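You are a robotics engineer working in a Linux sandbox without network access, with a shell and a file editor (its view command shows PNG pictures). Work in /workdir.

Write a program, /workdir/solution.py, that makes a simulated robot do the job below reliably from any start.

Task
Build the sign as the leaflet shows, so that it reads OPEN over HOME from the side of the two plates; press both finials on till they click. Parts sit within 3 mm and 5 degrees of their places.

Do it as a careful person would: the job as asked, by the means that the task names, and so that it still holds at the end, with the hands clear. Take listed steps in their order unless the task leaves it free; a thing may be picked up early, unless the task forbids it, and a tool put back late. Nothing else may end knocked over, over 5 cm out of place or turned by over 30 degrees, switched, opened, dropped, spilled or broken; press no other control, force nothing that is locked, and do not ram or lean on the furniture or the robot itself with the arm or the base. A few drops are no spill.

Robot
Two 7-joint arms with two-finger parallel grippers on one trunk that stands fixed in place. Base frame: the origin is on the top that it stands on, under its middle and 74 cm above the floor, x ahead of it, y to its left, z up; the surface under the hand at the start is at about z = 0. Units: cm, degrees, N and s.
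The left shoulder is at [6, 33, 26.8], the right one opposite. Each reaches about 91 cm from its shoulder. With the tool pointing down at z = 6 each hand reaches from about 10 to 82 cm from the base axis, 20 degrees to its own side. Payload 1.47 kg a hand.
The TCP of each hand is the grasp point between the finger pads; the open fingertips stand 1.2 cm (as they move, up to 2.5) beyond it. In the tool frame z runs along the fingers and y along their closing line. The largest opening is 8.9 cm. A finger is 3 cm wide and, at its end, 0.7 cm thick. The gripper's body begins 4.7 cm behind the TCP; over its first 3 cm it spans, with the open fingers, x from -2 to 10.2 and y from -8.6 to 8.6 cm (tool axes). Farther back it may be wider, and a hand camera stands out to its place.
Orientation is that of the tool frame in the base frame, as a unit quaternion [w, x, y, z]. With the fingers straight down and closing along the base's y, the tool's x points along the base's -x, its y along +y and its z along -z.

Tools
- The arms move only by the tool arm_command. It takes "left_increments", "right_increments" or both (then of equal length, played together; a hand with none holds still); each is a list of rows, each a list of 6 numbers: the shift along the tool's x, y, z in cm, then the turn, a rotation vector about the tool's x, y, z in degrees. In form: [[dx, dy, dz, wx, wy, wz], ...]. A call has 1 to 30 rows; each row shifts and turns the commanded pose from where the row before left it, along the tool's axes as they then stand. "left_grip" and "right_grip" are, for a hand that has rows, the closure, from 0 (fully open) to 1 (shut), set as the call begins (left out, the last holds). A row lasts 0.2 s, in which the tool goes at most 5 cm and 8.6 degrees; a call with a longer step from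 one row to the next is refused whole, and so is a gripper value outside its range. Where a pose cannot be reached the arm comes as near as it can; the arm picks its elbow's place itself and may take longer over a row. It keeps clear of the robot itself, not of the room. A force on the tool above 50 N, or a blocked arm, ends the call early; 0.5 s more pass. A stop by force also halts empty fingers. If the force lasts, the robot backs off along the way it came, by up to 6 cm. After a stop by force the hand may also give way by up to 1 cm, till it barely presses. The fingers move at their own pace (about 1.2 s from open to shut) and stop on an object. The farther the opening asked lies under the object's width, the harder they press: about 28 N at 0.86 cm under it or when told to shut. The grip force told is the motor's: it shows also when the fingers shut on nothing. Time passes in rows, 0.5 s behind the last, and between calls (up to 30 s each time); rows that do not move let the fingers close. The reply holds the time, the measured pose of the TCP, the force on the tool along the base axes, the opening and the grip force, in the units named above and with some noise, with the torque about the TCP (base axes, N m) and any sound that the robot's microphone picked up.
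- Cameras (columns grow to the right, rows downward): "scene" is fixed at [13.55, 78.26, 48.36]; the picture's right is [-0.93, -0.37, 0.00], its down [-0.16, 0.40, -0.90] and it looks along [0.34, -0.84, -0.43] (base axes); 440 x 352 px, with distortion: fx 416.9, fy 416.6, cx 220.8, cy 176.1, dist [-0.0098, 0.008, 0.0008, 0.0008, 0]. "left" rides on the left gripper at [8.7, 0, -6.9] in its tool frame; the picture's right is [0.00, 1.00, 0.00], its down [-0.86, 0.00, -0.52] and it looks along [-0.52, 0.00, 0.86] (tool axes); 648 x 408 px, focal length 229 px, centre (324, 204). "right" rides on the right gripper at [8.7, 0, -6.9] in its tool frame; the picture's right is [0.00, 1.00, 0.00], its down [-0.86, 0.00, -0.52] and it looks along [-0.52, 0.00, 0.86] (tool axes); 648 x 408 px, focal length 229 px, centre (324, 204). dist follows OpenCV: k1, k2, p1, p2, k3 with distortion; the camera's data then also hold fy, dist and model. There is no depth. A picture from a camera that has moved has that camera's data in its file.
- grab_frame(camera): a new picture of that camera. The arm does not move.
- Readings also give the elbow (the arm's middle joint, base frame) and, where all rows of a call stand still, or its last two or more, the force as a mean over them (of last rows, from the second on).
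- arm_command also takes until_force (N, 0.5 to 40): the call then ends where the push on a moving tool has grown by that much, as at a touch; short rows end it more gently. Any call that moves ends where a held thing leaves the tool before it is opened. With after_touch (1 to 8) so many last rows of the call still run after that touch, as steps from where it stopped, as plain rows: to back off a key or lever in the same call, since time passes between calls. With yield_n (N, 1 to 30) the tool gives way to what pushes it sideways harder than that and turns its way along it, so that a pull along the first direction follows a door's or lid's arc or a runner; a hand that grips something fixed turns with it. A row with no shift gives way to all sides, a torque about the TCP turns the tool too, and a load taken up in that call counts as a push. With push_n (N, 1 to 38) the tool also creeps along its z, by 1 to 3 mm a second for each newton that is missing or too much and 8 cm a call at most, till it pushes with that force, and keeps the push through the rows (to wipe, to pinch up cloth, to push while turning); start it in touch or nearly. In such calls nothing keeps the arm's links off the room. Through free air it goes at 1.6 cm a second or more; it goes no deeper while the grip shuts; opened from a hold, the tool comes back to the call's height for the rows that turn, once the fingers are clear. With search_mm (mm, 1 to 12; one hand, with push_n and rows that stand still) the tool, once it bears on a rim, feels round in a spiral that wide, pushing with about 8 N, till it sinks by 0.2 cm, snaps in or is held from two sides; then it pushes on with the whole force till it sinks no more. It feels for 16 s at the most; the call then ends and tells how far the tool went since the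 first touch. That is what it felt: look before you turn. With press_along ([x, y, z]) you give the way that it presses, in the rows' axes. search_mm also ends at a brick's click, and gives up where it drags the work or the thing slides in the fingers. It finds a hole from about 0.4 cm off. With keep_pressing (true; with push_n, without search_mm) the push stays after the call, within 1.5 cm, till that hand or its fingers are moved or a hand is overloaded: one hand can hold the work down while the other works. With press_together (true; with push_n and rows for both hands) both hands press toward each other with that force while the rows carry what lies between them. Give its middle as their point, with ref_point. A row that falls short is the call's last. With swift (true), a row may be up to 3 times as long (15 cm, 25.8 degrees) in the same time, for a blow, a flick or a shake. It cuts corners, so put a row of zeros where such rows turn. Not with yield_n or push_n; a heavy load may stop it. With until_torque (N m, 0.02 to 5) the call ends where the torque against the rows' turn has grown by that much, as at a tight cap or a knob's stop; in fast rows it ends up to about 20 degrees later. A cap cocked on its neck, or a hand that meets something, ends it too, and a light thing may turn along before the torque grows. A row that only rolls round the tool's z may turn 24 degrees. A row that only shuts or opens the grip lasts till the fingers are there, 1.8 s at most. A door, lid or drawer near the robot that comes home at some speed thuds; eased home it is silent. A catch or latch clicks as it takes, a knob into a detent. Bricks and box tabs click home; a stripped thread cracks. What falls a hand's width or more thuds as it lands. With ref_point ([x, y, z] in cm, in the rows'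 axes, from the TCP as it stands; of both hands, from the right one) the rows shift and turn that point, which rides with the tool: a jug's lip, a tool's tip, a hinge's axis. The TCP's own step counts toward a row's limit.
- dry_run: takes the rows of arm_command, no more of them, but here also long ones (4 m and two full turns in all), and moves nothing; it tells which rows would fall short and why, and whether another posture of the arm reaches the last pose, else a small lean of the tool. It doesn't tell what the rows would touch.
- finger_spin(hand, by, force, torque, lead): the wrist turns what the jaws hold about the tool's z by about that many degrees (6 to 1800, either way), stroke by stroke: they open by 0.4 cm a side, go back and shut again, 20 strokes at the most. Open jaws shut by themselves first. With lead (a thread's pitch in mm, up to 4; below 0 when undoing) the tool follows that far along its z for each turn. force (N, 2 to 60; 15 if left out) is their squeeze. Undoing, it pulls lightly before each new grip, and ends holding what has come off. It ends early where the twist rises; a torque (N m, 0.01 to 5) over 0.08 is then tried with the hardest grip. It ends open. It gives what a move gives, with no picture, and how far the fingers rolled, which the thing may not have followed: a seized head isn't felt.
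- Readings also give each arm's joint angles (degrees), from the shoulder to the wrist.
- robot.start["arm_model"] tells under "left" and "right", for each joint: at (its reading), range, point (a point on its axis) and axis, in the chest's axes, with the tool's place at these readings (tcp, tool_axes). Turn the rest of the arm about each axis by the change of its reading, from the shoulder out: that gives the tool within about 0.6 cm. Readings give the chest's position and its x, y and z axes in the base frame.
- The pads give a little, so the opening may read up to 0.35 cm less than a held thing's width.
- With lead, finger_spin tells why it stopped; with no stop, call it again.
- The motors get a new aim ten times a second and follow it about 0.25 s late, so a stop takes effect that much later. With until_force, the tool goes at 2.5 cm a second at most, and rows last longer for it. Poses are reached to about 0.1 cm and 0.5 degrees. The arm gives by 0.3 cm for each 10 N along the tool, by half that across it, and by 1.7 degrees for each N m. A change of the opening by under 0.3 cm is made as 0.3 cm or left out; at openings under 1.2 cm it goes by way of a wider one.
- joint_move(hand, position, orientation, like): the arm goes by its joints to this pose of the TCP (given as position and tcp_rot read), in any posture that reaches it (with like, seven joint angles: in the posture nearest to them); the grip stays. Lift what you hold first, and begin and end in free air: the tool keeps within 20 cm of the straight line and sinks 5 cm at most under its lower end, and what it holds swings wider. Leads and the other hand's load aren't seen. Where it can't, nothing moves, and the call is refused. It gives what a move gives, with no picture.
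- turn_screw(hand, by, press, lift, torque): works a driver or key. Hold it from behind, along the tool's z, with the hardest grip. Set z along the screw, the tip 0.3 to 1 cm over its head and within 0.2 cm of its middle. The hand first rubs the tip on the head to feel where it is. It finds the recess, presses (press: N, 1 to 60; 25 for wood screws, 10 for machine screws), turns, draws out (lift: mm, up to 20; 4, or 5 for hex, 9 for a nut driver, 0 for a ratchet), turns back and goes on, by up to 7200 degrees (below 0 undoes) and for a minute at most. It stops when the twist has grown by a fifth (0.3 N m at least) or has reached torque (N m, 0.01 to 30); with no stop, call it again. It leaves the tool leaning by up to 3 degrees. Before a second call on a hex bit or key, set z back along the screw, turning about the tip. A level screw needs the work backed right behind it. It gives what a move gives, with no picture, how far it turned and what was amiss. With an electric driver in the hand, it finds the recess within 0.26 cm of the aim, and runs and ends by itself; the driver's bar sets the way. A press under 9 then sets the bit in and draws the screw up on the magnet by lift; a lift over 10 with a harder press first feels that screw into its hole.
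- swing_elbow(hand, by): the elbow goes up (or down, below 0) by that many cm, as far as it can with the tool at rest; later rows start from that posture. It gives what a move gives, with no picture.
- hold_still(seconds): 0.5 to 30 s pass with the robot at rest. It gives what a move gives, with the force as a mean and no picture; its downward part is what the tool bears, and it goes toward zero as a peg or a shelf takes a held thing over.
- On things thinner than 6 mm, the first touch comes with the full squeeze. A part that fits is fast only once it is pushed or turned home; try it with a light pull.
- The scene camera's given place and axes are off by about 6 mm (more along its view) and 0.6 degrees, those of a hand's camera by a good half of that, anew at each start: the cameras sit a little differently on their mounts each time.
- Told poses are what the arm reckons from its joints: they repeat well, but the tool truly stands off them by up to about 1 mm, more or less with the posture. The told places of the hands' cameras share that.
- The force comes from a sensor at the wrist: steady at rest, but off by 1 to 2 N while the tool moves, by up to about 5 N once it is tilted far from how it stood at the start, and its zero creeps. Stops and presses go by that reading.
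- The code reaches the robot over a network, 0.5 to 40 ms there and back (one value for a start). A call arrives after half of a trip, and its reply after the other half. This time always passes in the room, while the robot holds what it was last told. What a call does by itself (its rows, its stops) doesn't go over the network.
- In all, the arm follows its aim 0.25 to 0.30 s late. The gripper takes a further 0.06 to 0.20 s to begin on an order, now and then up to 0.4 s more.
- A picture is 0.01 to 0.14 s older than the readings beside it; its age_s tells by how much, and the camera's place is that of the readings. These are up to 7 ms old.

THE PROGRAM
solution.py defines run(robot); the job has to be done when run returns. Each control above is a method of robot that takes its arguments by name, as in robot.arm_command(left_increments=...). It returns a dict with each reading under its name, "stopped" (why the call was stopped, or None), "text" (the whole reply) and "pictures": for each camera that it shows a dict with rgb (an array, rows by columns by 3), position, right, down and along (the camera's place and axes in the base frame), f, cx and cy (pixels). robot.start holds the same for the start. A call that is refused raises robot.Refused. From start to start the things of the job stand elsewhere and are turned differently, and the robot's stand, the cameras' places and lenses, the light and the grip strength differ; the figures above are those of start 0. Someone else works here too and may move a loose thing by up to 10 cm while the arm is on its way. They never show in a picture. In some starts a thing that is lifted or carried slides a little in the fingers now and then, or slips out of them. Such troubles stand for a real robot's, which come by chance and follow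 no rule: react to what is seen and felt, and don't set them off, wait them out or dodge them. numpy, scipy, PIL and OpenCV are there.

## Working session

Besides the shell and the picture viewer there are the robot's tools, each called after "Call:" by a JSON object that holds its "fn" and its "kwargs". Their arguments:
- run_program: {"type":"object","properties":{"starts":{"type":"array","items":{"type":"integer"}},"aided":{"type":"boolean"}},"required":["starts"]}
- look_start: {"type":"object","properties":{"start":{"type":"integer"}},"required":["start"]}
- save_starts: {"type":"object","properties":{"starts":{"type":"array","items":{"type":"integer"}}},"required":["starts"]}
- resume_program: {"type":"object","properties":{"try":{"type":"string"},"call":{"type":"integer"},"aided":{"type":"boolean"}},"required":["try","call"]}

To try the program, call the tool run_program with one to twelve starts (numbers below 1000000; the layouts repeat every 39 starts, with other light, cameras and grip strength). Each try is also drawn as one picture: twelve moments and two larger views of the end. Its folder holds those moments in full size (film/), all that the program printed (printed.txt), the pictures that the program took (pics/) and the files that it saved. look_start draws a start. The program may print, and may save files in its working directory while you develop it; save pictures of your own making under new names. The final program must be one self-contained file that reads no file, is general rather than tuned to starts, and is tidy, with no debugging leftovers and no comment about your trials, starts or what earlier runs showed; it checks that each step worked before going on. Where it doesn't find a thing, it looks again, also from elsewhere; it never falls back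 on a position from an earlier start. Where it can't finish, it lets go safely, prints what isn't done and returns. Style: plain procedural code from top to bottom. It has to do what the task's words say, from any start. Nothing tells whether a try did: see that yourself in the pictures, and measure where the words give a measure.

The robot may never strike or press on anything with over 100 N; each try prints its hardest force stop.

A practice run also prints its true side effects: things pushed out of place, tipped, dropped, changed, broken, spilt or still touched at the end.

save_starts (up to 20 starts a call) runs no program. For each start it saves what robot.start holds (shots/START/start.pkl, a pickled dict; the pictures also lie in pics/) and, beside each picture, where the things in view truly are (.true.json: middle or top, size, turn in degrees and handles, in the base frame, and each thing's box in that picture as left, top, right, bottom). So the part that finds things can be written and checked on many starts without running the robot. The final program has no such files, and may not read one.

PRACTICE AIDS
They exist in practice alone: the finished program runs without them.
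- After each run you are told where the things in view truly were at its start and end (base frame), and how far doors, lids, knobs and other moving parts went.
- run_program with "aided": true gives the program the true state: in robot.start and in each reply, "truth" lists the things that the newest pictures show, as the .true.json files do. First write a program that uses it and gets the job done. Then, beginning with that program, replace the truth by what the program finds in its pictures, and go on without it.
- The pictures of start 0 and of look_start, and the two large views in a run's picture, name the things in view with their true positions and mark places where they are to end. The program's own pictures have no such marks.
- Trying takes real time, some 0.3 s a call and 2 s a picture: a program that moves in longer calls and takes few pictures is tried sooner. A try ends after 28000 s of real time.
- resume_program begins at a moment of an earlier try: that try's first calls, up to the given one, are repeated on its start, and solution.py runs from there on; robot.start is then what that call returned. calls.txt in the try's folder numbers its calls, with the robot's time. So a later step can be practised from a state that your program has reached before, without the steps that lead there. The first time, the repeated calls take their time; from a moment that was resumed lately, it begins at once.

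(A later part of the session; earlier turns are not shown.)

```bash
cd /workdir; cat src/g_plan.py
```

```text
# ---------------------------------------------------------------- planning

SLOT_DEPTH = 1.6
JAW_PLAY, RELEASE_PLAY = 1.4, 0.6
HARD_GRIP, HARD_CARRY, HARD_PLATE_CARRY = 8, 11, 6
COLUMN_BERTH = 3.5


def holds(kind, upright):
    """Ways to hold a part: closing axis, spot, width, how far the fingertips pass the spot, cost."""
    if kind in GLYPHS:
        return ([(1, (x, 0, 5), GLYPH_THICKNESS, 1.3, 3 * abs(x)) for x in (0, -1.2, 1.2)]
                + [(0, (0, 0, 5), 4.1, 1.7, 4), (0, (0, 0, 2.6), 4.3, 1, 5), (2, (0, 0, 3.45), 6.9, 1, 7)])
    if kind == "post":
        return [(axis, (0, 0, z), 1.8, 1.3, abs(z - 6) / 5) for z in (4.5, 6, 7.8) for axis in (0, 1)]
    if kind == "finial":
        return [(1, BALL, 2 * BALL_RADIUS, 1.3, 0), (2, (0, 0, 1.7), 3.4, 1.3, 3)]
    if kind == "rail":
        return [(axis, (x, 0, 1.1), SIZE[kind][axis], past, abs(x) / 4)
                for x in (0, -PITCH, PITCH) for axis, past in ((1, 0.7), (2, 0.0))]
    span = SIZE[kind][0]
    if upright:
        return [(1, (x, 0, 2), 1.6, -0.5, abs(x) / 3) for x in (0, 2 - span / 2, span / 2 - 2)]
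    return ([(1, (x, 0, z), 1.6, 1, 1) for x in (2.5 - span / 2, span / 2 - 2.5) for z in (1.8, 2.6)]
            + [(2, (x, 0, 1.8), 3.6, 1, 1) for x in (0, 3 - span / 2, span / 2 - 3)]
            + [(0, (0, 0, 1.8), span, 1, 4)] * (span + JAW_PLAY < FULL_GAP))


def grips_for(kind, pose):
    """Tool poses that grip a part where it rests, with their widths and costs."""
    found, floor = [], max(0, apply(pose, part_points(kind))[:, 2].min()) + 0.25
    for axis, spot, width, past, cost in holds(kind, pose[2, 2] > 0.9):
        slope = np.arcsin(np.clip(pose[2, axis], -1, 1))
        frame = shift(*apply(pose, spot)) @ turn(z=heading(pose[:3, axis]) - 90) @ turn(x=np.degrees(slope))
        reach = min(past, (frame[2, 3] - floor - (width / 2 + 1.4) * abs(np.sin(slope))) / np.cos(slope))
        if abs(slope) > 0.85 or reach < min(past, -0.45):
            continue
        for lean in (0, 15, -15, 30, -30, 45, -45, 60, -60):
            side = np.sign(lean or 1) * 1.55
            corner = (frame @ shift(side * (1 - abs(lean) / 45), 0, -reach) @ turn(y=lean)
                      @ shift(x=-side, z=fingertip(width)))
            found += [(corner @ DOWN @ turn(z=flip), width, cost + (lean / 35) ** 2 + 3 * abs(slope)) for flip in (0, 180)]
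    if not found:
        return np.zeros((0, 4, 4)), np.zeros(0), np.zeros(0)
    poses, widths, costs = map(np.array, zip(*found))
    body = hand_points(FULL_GAP)[0]
    clear = [distances(apply(each, body[body[:, 2] < -4.6]), part_obstacles(kind, pose)).min() > 0.2 for each in poses]
    costs += 0.5 * np.maximum(7 - distances((poses @ MOUNT)[:, :3, 3], part_obstacles(kind, pose)), 0)
    return poses[clear], widths[clear], costs[clear]


def table_room(poses, width, slack=0.0):
    """The room between the hand's body and the table, or 0 where the fingers would come too low."""
    points, margins = hand_points(round(width, 1))
    heights = placed(poses, points)[..., 2] + slack
    return np.where(heights.min(1) > 0.15, heights[:, margins > 0.4].min(1) - 1, 0)


def approaches(hand, poses, outs, widths, wider, obstacles, loads=None):
    """For tool poses and the shifts that lead away from them: the postures at the outer ends and their
    costs. The fingers stand at widths plus wider; loads holds the points of what is carried.
    Once a part is in the hand, a little less room will do."""
    shifts, slack = np.tile(np.eye(4), (len(poses), 1, 1)), 0.3 if state["load"] else 0.0
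    room, spare = np.zeros(len(poses)), np.full(len(poses), COLUMN_BERTH)
    for width in np.unique(widths):
        room[widths == width] = table_room(poses[widths == width], width, slack)
    columns = robot_obstacles()[3::3]
    sunk = 0 if loads is None else np.minimum(distances(loads, obstacles).min(1), 0)
    for share in (0, 0.1, 0.3, 0.6, 1):
        shifts[:, :3, 3] = share * outs
        for width in np.unique(widths[room > 0.1]):
            chosen = (widths == width) & (room > 0.1)
            passing = (shifts @ poses)[chosen]
            room[chosen] = np.minimum(room[chosen], hand_room(passing, width + wider, obstacles) + slack / 2)
            if distances(passing[:, :3, 3], columns).min() < 16:
                spare[chosen] = np.minimum(spare[chosen], hand_room(passing, width + wider, columns))
        if loads is not None:
            room = np.minimum(room, distances(loads + share * outs[:, None], obstacles).min(1) - sunk + 0.3)
    best, costs, clear = np.zeros((len(poses), 7)), np.full(len(poses), np.inf), np.flatnonzero(room > 0.1)
    if len(clear):
        q, cost = postures(hand, poses[clear])
        index, seed = np.nonzero(np.isfinite(cost))
        if len(index):
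            q, cost, index = q[index, seed], cost[index, seed], clear[index]
            outer, arrived = converge(hand, (shifts @ poses)[index], q)
            arm = np.minimum(*(arm_room(hand, each, 3.0, obstacles + [TABLE]) for each in (q, outer)))
            cost = np.maximum(cost, awkwardness(hand, outer)) + np.where(arrived & (arm > 1), 0, np.inf)
            cost += np.clip(1 - arm / 4, 0, 1) * 2 + np.clip(1 - room[index], 0, 1) * 4 + (COLUMN_BERTH - spare[index]) * 8
            cost += np.maximum(doubt(hand, q, 3.0), doubt(hand, outer, 3.0))
            for i in np.argsort(-cost):
                best[index[i]], costs[index[i]] = outer[i], cost[i]
    return best, costs


def pick_options(part):
    """All grips of a part that a hand can take."""
    kind, pose = part["kind"], part["pose"]
    poses, widths, costs = (np.concatenate([column] * 2) for column in grips_for(kind, pose))
    outs, options = np.tile(UP * 8, (len(poses), 1)), []
    outs[len(poses) // 2:] = -poses[len(poses) // 2:, :3, 2] * 8 + UP
    points = apply(pose, part_points(kind))
    costs[len(poses) // 2:] += 0.3 if points[:, 2].min() < 1 else 6
    for hand in HANDS if len(poses) else ():
        q, cost = approaches(hand, poses, outs, widths, JAW_PLAY, obstacles_for(hand, part, alone=True),
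                             np.tile(points, (len(poses), 1, 1)))
        options += [{"hand": hand, "grip": inv(pose) @ poses[i], "width": widths[i], "out": outs[i], "posture": q[i],
                     "cost": costs[i] + cost[i]} for i in np.flatnonzero(np.isfinite(cost))]
    return options


def put_options(hand, part, grips, widths, goals, rise):
    """For each grip the best of the goal poses: its index, the posture above it and a cost."""
    poses = (goals[None] @ grips[:, None]).reshape(-1, 4, 4)
    q, cost = approaches(hand, poses, np.tile(UP * rise, (len(poses), 1)),
                         np.repeat(widths, len(goals)), RELEASE_PLAY, obstacles_for(hand, part, alone=True))
    cost = cost.reshape(len(grips), -1)
    best = np.arange(len(grips)), cost.argmin(1)
    return best[1], q.reshape(len(grips), -1, 7)[best], cost[best]


def turned_alike(kind, pose):
    count = SYMMETRY.get(kind, 1)
    return np.array([pose @ turn(z=360 * i / count) for i in range(count)])


def lean_cost(poses):
    return (np.degrees(np.arccos(np.clip(-poses[..., 2, 2], -1, 1))) / 40) ** 2


def unfit(pose, width):
    """A first cost of letting go of a part with the tool at this pose."""
    return lean_cost(pose) if table_room(pose[None], width)[0] > 0.1 else np.inf


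def plan_carry(part, options, goals, rise):
    """The best of the options to grip a part for taking it to one of the goal poses, or None."""
    best = None
    for hand in HANDS if len(goals) else ():
        plans = [{**option, "cost": option["cost"] + unfit(goals[0] @ option["grip"], option["width"]) + 0.4 * parked(hand)}
                 for option in options if option["hand"] == hand]
        plans = sorted((plan for plan in plans if np.isfinite(plan["cost"])), key=cost_of)
        for i in range(0, len(plans), 8):
            batch = plans[i:i + 8]
            if batch[0]["cost"] + 0.5 > cost_of(best):
                break
            _, _, costs = put_options(hand, part, np.array([plan["grip"] for plan in batch]),
                                      np.array([plan["width"] for plan in batch]), goals, rise)
            best = min([best] + [{**plan, "cost": plan["cost"] + cost} for plan, cost in zip(batch, costs)], key=cost_of)
    return best


def cost_of(plan):
    return plan["cost"] if plan else np.inf


def open_places(part, rest=None):
    """Poses in which a part can be put down in the open, away from the sign: as it was laid out,
    unless another way to rest is given."""
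    plinth, rest = state["parts"][0]["pose"], rests_of(part["kind"])[0] if rest is None else rest
    cells = np.dstack([GROUND, np.full(GROUND.shape[:2], 1.5)])[::4, ::4].reshape(-1, 3)
    offsets = cells - state["leaflet"][:3, 3]
    cells = cells[(cells[:, 0] > 14) & (offsets[:, 0] < -4) & (offsets[:, 1] > -28) & (offsets[:, 1] < 40)]
    obstacles, sign = obstacles_for("left", part, alone=True), [block(plinth, (-17.5, 17.5), (-5.6, 40), (0, 3))]
    room = np.minimum(distances(cells, obstacles) - min(max(SIZE[part["kind"]]) / 2, 6.5), distances(cells, sign) - 4)
    worth, places = np.minimum(room, 6) - length(cells - plinth[:3, 3]) / 30, []
    while len(places) < 8 * 12 and room[worth.argmax()] > 0.5 and np.isfinite(worth.max()):
        cell = cells[worth.argmax()]
        places += [shift(*cell[:2]) @ turn(z=yaw) @ rest for yaw in range(0, 360, 30)]
        worth[length(cells - cell) < 9] = -np.inf
    places = np.array(places).reshape(-1, 4, 4)
    points = placed(places, part_points(part["kind"]))
    return places[[distances(each, obstacles).min() > 0.4 and distances(each, robot_obstacles()).min() > 7 for each in points]]


def stopovers(part, rest, goals, rise):
    """The places at which a part best rests like this on its way to one of the goal poses, and the
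    cost of carrying it on from there."""
    places = open_places(part, rest)
    grips, widths, costs = grips_for(part["kind"], rest)
    if not (len(places) and len(grips) and len(goals)):
        return places[:0], np.inf
    grips, onward = inv(rest) @ grips, np.full(len(places), np.inf)
    costs = costs + [unfit(goals[0] @ grip, width) for grip, width in zip(grips, widths)]
    likely = np.argsort(costs)[:max(min(340 // len(goals), np.isfinite(costs).sum()), 1)]
    for hand in HANDS:
        totals = costs[likely] + put_options(hand, part, grips[likely], widths[likely], goals, rise)[2]
        for total, i in sorted(zip(totals, likely))[:2]:
            if np.isfinite(total):
                _, picks = approaches(hand, places @ grips[i], np.tile(UP * 8, (len(places), 1)),
                                      np.full(len(places), widths[i]), JAW_PLAY, obstacles_for(hand, part, alone=True))
                onward = np.minimum(onward, total + picks)
    best = np.argsort(onward)[:24]
    return places[best[onward[best] < onward.min() + 3]], onward.min()


def best_stopovers(part, goals, rise):
    """Where to put a part down for a new grip: as it was laid out, or first on another face."""
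    (usual, *others), options = rests_of(part["kind"]), pick_options(part)
    places = stopovers(part, usual, goals, rise)[0]
    choices = [(cost_of(plan_carry(part, options, places, 4)), places)]
    if options and choices[0][0] > 2 * HARD_CARRY:
        for rest in others:
            between, onward = stopovers(part, rest, places, 4)
            choices.append((cost_of(plan_carry(part, options, between, 4)) + onward, between))
    return min(choices, key=lambda choice: choice[0])[1]


def free_pulls(part):
    """The shifts that take a part into the open, clear of other things and of the table's edge, best first."""
    points, plinth = apply(part["pose"], part_points(part["kind"])) + 0.3 * UP, state["parts"][0]["pose"]
    obstacles = obstacles_for("left", part, alone=True)
    pulls = np.array([(x, y, 0) for reach in (5, 10, 18) for x, y in arc(0, 0, reach, reach)[::2]]) @ plinth[:3, :3].T
    room = distances(points + np.linspace(0, 1, 13)[:, None, None, None] * pulls[:, None], obstacles).min(2)
    landed = points[None] * (1, 1, 0) + pulls[:, None] + UP
    clear = (room.min(0) > np.minimum(room[0], 0.2) - 0.15) & (landed[..., 0].min(1) > min(12, points[:, 0].min()))
    worth = np.minimum(distances(landed, obstacles).min(1), 6) + np.minimum(distances(landed, obstacles).mean(1), 6)
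    return pulls[[i for i in np.argsort(length(landed.mean(1) - plinth[:3, 3]) / 8 - worth) if clear[i]]]


def plan_touch(spot, leans, part, stroke):
    """The best way to lower the shut fingertips to a spot and then make a stroke against a part, or None."""
    ways = np.array([turn(z=yaw) @ turn(y=lean) @ turn(z=spin) @ DOWN @ shift(z=-fingertip(0))
                     for yaw in range(0, 360, 30) for lean in leans for spin in ((0, 90, 180, 270) if lean else (0,))])
    ways[:, 2, 3] -= placed(ways, hand_points(0.0)[0])[..., 2].min(1)
    poses, shut, plans = shift(*spot) @ ways, np.zeros(len(ways)), [None]
    for hand in HANDS:
        q, cost = approaches(hand, poses, np.tile(UP * 4, (len(ways), 1)), shut, 0, obstacles_for(hand, alone=True))
        cost += approaches(hand, poses, np.tile(stroke, (len(ways), 1)), shut, 0, obstacles_for(hand, part, alone=True))[1]
        cost += 10 * lean_cost(poses) + 0.4 * parked(hand)
        plans.append({"hand": hand, "posture": q[cost.argmin()], "way": ways[cost.argmin()], "cost": cost.min()})
    return min(plans, key=cost_of)


def options_among(part, others):
    """All grips of a part that a hand could take if only these other parts were there."""
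    parts, state["parts"] = state["parts"], others
    options = pick_options(part)
    state["parts"] = parts
    return options


def pick_cost(part, others):
    return min(map(cost_of, options_among(part, others)), default=np.inf)


def sign_parts():
    return state["parts"][:1] + state["seated"]


def shut_in_by(kind, pose):
    """The loose parts that would be hard to take once a part of this kind stands at this pose."""
    sign = sign_parts()
    return [part for part in loose() if distances(part["pose"][:3, 3], part_obstacles(kind, pose)) < 20
            and pick_cost(part, sign + [{"kind": kind, "pose": pose}]) > max(HARD_GRIP, pick_cost(part, sign) + 1)]


def loose():
    return [part for part in state["parts"][1:] if part["pose"] is not None and "seat" not in part]
```

```bash
cd /workdir; cat src/h_look.py
```

```text
# ---------------------------------------------------------------- looking round

# Places over the table, from the plinth, and the ways in which the camera faces there.
STATIONS = ((12, 32, 180), (12, 26, 60), (-2, 40, 110), (-16, 32, 160), (-14, 16, -110), (8, 8, 130),
            (-18, -4, 180), (10, -4, -60), (12, -26, -130), (-2, -30, -70), (-16, -24, -160), (-16, -8, -70))
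GROUPS = (["rail"], ["day"], ["time"], ["post"], ["finial"], list(GLYPHS))
STRICT, LENIENT = 0.12, 0.04


def best_plinth(views):
    finds = [find for spot in likely_spots(votes(views, "wood", 3.0), "plinth", np.eye(4), 3)
             for find in search("plinth", spot, np.eye(4), views, 2.0, 0.4) if find["match"][1] > 0.45]
    return max(finds, key=evidence_of)["pose"] if finds else None


def find_plinth(views):
    """Finds the plinth and the leaflet behind it, in these views or else in more from high above."""
    for y in (0, -35, 30, None):
        pose = best_plinth(views)
        if pose is not None:
            leaflet, share = find_leaflet(views, pose)
            if share > LEAST_MATCH["white"]:
                state["parts"][0]["pose"], state["leaflet"] = pose, leaflet
                return True
        if y is not None:
            views += visit([viewpoint(np.array([32.0, y, 0]), 0, 32, 0, (0, -30, 30))])
    return False


def tour(stations, middle, height):
    return visit([viewpoint(middle * (1, 1, 0) + (x, y, 0), azimuth, height, 0, (0, -30, 30))
                  for x, y, azimuth in stations])


def close_up(part):
    """A viewpoint that shows a part well: the face of a letter or plate, or anything else from above."""
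    kind, pose = part["kind"], part["pose"]
    lean = 15 if kind in GLYPHS or kind in PLATE_X else 0
    return viewpoint(middle_of(kind, pose)[:3, 3], heading(pose[:3, 1]), 13, lean, (0, -25, 25, 180, 155, 205))


def lost(among):
    return [part for part in among if part["pose"] is None]


def lose(part, spot):
    """Notes that a part has to be looked for, and where it was last thought to be."""
    part.update(pose=None, traces=part["traces"] + [spot], stopped_over=False)


def identify(views, manner, least):
    """Finds the lost parts in these views. Those that are in doubt get a closer look, and then have
    to match by this much better than the least, or more if they lie in an unusual way."""
    for kinds in GROUPS:
        parts = [part for part in lost(state["parts"]) if part["kind"] in kinds]
        doubtful = [part for part in locate(parts, views, manner) if part["excess"] < STRICT or part["lead"] < 60 or manner]
        views += visit([close_up(part) for part in doubtful])
        for part in doubtful:
            part["pose"] = None
        unusual = (0, 0.12, 0.2 if "H" in kinds else 0.08)[manner] * ("finial" not in kinds)
        for part in locate(lost(parts) if doubtful else [], views, manner):
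            if part["excess"] < max(least, unusual):
                part["pose"] = None
            elif manner and part["kind"] in PLATE_X and print_side(part, views) < 0:
                part["pose"] = part["pose"] @ shift(z=SIZE[part["kind"]][2]) @ turn(x=180)
    for part in loose():
        y = middle_of(part["kind"], part["pose"])[1, 3] - state["leaflet"][1, 3]
        state["sides"] = min(state["sides"][0], y - 7), max(state["sides"][1], y + 5)


def print_side(plate, views):
    """How much lighter a plate's faces are near its top edge, where its words are, than near the other."""
    (width, depth, height), pose = SIZE[plate["kind"]], plate["pose"]
    total, weights = 0.0, 0.2 / 30 ** 2
    for view in nearest_views(views, middle_of(plate["kind"], pose)[:3, 3], 6):
        eye = apply(inv(pose), camera_of(view)[:3, 3])
        points = apply(pose, corners(np.linspace(-0.3, 0.3, 30) * width, (np.sign(eye[1]) * depth / 2,), np.linspace(0.4, height - 0.4, 10)))
        pixels, distance = project(view, points)
        if (in_sight(view, pixels, distance) & ~hidden(points, camera_of(view)[:3, 3], cover_for(plate) + [TABLE])).all():
            lower, upper = sample(smooth(view), pixels).min(1).reshape(30, 2, 5).mean((0, 2)) + 10
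            weight = max(abs(unit(eye)[1]) - 0.3, 0) / length(eye) ** 2
            total, weights = total + weight * np.log(upper / lower), weights + weight
    return total / weights


def look_all_over(parts, views, manners):
    """Tours the table, from other sides each time, till these parts are found; tells whether they are."""
    for turn_by, nearer, least in ((100, 8, STRICT), (-100, 3, LENIENT)):
        stations = [(x - nearer, y, azimuth + turn_by) for x, y, azimuth in STATIONS]
        views += tour(stations, state["parts"][0]["pose"][:3, 3], 26)
        if all_found(parts, views, manners, least):
            return True
    return False


def all_found(parts, views, manners, least):
    """Looks for lost parts that lie in each of these manners in turn; tells whether these are found."""
    for manner in manners:
        if lost(parts):
            identify(views, manner, least)
    return not lost(parts)


def survey():
    """Finds all that belongs to the job; tells whether at least the plinth shows."""
    views = [make_view(hand, state["reading"]["pictures"][hand], gap_of(hand)) for hand in HANDS]
    if not find_plinth(views):
        return False
    views += tour(STATIONS, state["parts"][0]["pose"][:3, 3], 26)
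    calibrate(views)
    if not all_found(state["parts"], views, [AS_LAID], LENIENT):
        look_all_over(state["parts"], views, [AS_LAID])
    return True


def find_again(parts, spot, manner):
    """Looks for parts that aren't where they were, and for any that went with them: first round
    that spot, then all over."""
    for part in parts:
        lose(part, spot if part["pose"] is None else part["pose"][:3, 3])
    views = tour([(0, 0, azimuth) for azimuth in (0, 90, 180, 270)], spot, 22)
    for part in loose():
        shares = [refit(part, view)[1] for view in views if shows_well(view, part, 42)]
        if shares and np.mean(shares) < 1:
            lose(part, part["pose"][:3, 3])
            parts = parts + [part]
    manners = range(manner, PROPPED + 1)
    return all_found(parts, views, manners, STRICT) or look_all_over(parts, views, manners)


# ---------------------------------------------------------------- watching parts

IN_HAND = np.array([0.15, 0.03, 0.1, 0.3, 0.7, 0.3])
SLID = np.array([0.4, 0.03, 0.4, 0.3, 1.0, 0.3])
SIGN_PLAY = np.array([0.3, 0.3, 0.15, 0.15, 0.15, 0.6])
SEAT_PLAY = np.array([0.08, 0.08, 0.3, 2.0, 2.0, 1.0])


def cover_for(part):
    """What may hide a part's edges."""
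    return [box for each in known() if each is not part for box in part_obstacles(each["kind"], each["pose"])]


def best_slide(models, view, axes, span):
    """The shift along two axes that best lays models (kind, pose, cover) on a view's edges."""
    slides = np.mgrid[-10:11, -10:11].reshape(2, -1).T / 10
    found = sum(agreement(view, kind, pose, "coarse", slides * span, cover, axes)[0] for kind, pose, cover in models)
    return shift(*slides[np.argmax(found * (1 - 0.15 * length(slides)))] * span @ axes)


def refit(part, view):
    """The best pose of a loose part near its known one, and how well the view bears it out."""
    kind, cover = part["kind"], cover_for(part)
    pose = best_slide([(kind, part["pose"], cover)], view, np.eye(3)[:2], 1.0) @ part["pose"]
    pose = refine(kind, pose, [view], ON_TABLE / (3, 3, 1, 1, 1, 2), middle_of(kind, pose), cover=cover)
    return pose, match(kind, pose, [view], cover)[1] / LEAST_MATCH[COLOUR[kind]]


def false_alarms(part):
    """How often a part was missed where it has turned out to be."""
    return sum(length(spot - part["pose"][:3, 3]) < 1 for spot in part["traces"])


def still_there(part, view):
    """Refines a loose part's pose in a close view; tells whether it shows there or is hidden by others."""
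    seen, whole = (agreement(view, part["kind"], part["pose"], "fine", cover=cover)[1] for cover in (cover_for(part), ()))
    if seen < 0.35 * whole:
        return True
    pose, borne_out = refit(part, view)
    there = borne_out > 1.3 or borne_out > 1 and tint(part["kind"], pose, [view]) > 0.4
    if there:
        part["pose"] = pose
    return there or false_alarms(part) > 1


def shows_well(view, part, distance):
    """Whether most of a part's place is in a view, within this distance."""
    kind, pose, eye = part["kind"], part["pose"], camera_of(view)[:3, 3]
    points = seen_outline(view, kind, pose, cover_for(part) + robot_obstacles() + room_obstacles()[:1])[0]
    return (length(pose[:3, 3] - eye) < distance
            and in_sight(view, *project(view, points)).sum() > 0.7 * len(outline(kind, apply(inv(pose), eye))[0]))


def vanished(part, view):
    return not false_alarms(part) and shows_well(view, part, 28) and refit(part, view)[1] < 0.6


def crosswise_share(view, kind, pose):
    """How well a view bears out those edges of a held part that show a slide between the pads."""
    found, sought = agreement(view, kind, pose, "fine", crosswise=True)
    return found[0] / (sought + 5)


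def see_held(view):
    """Notes where the held part is in the hand. It may have swung between the pads or slid, most
    likely downward. If it shows nowhere near, it is astray and has to be gripped anew."""
    load = state["load"]
    kind, expected, pads = load["kind"], view["tool"] @ load["pose"], view["tool"] @ shift(z=1.5)
    pose = refine(kind, expected, [view], IN_HAND, pads)
    share = crosswise_share(view, kind, pose)
    if share < 0.5:
        across = unit(np.cross(pads[:3, 1], UP))
        axes = np.array([np.cross(pads[:3, 1], across), across])
        slides, rivals = np.mgrid[-0.9:1.51:0.1, -0.9:0.91:0.15].reshape(2, -1).T, [(share + 0.15, pose)]
        costs = np.hypot(slides[:, 0] * np.where(slides[:, 0] > 0, 0.1, 0.2), slides[:, 1] * 0.3)
        for notch in (0, -1, 1, -2, 2, -4, 4, -6, 6):
            swung = pads @ turn(y=notch * 26 / max(SIZE[kind])) @ inv(pads) @ expected
            i = np.argmax(agreement(view, kind, swung, "coarse", slides, axes=axes, crosswise=True)[0] * (1 - 2 * costs))
            rival = refine(kind, moved(swung, slides[i] @ axes), [view], SLID, pads)
            rivals.append((crosswise_share(view, kind, rival) - 0.1 * abs(notch) ** 0.7 - costs[i], rival))
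        pose = max(rivals, key=lambda rival: rival[0])[1]
    load["pose"] = inv(view["tool"]) @ pose
    load["astray"] |= crosswise_share(view, kind, pose) < 0.22 - 0.15 * load["part"].get("regrips", 0)


def moved_models(models, motion):
    return [(kind, motion @ pose, [(motion @ middle, half, radius) for middle, half, radius in cover])
            for kind, pose, cover in models]


def see_sign(view, cover):
    """How the plinth and all that sits on it stand off their known places in this view, or None."""
    plinth = state["parts"][0]
    models = [(part["kind"], part["pose"], cover + cover_for(part)) for part in sign_parts()]
    slid = best_slide(models, view, view["told"][:3, :2].T, 0.6)
    motion = fit_together(moved_models(models, slid), [view], SIGN_PLAY, slid @ plinth["pose"], (4, 3, 2, 2, 1.5)) @ slid
    found, sought = np.sum([np.hstack(agreement(view, kind, pose, "fine", cover=boxes))
                            for kind, pose, boxes in moved_models(models, motion)], 0)
    return motion if found > 0.35 * sought else None


def see_base(base, view, cover):
    """The pose of the plinth or the rail as this view shows it, or None. Their places are noted."""
    motion = see_sign(view, cover)
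    if motion is None:
        return None
    plinth = state["parts"][0]
    shown, pose = motion @ plinth["pose"], motion @ base["pose"]
    if base is not plinth:
        pose = refine(base["kind"], pose, [view], np.array([0.1, 0.1, 0.03, 0.1, 0.1, 0.3]), reaches=(3, 2, 1.5),
                      cover=cover + cover_for(base))
        base["seat"] = levelled(inv(shown) @ pose, base["seat"][2, 3])
    move_sign(levelled(shown, 0))
    return pose


def levelled(pose, height):
    return shift(*pose[:2, 3], height) @ turn(z=heading(pose[:3, 0]))


def move_sign(pose):
    state["parts"][0]["pose"] = pose
    for part in state["seated"]:
        part["pose"] = part["base"]["pose"] @ part["seat"]


def find_sign(views):
    """Finds the plinth anew; tells whether it shows."""
    pose = best_plinth(views) if views else None
    if pose is not None:
        move_sign(pose)
    return pose is not None


def sits(part, base, seat, view):
    """Whether a view shows a part in its seat."""
    kind, cover = part["kind"], cover_for(part)
    shown = see_base(base, view, [])
    if shown is None:
        return False
    pose = refine(kind, shown @ seat, [view], SEAT_PLAY, cover=cover)
    return match(kind, pose, [view], cover)[1] > LEAST_MATCH[COLOUR[kind]] and near(pose, shown @ seat, 0.28, 4.5)


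def missing_from_sign():
    """Takes a last look at the sign from the front; gives the seated parts that don't show there."""
    plinth = state["parts"][0]
    missing = state["seated"]
    for x in (0, -10, 10):
        spot = apply(plinth["pose"], (x, 0, 15))
        for view in visit([viewpoint(spot, heading(plinth["pose"][:3, 1]), 12, 45, (0, -15, 15))] if missing else []):
            see_base(plinth, view, [])
            missing = [part for part in missing if refit(part, view)[1] < 1]
    return missing
```

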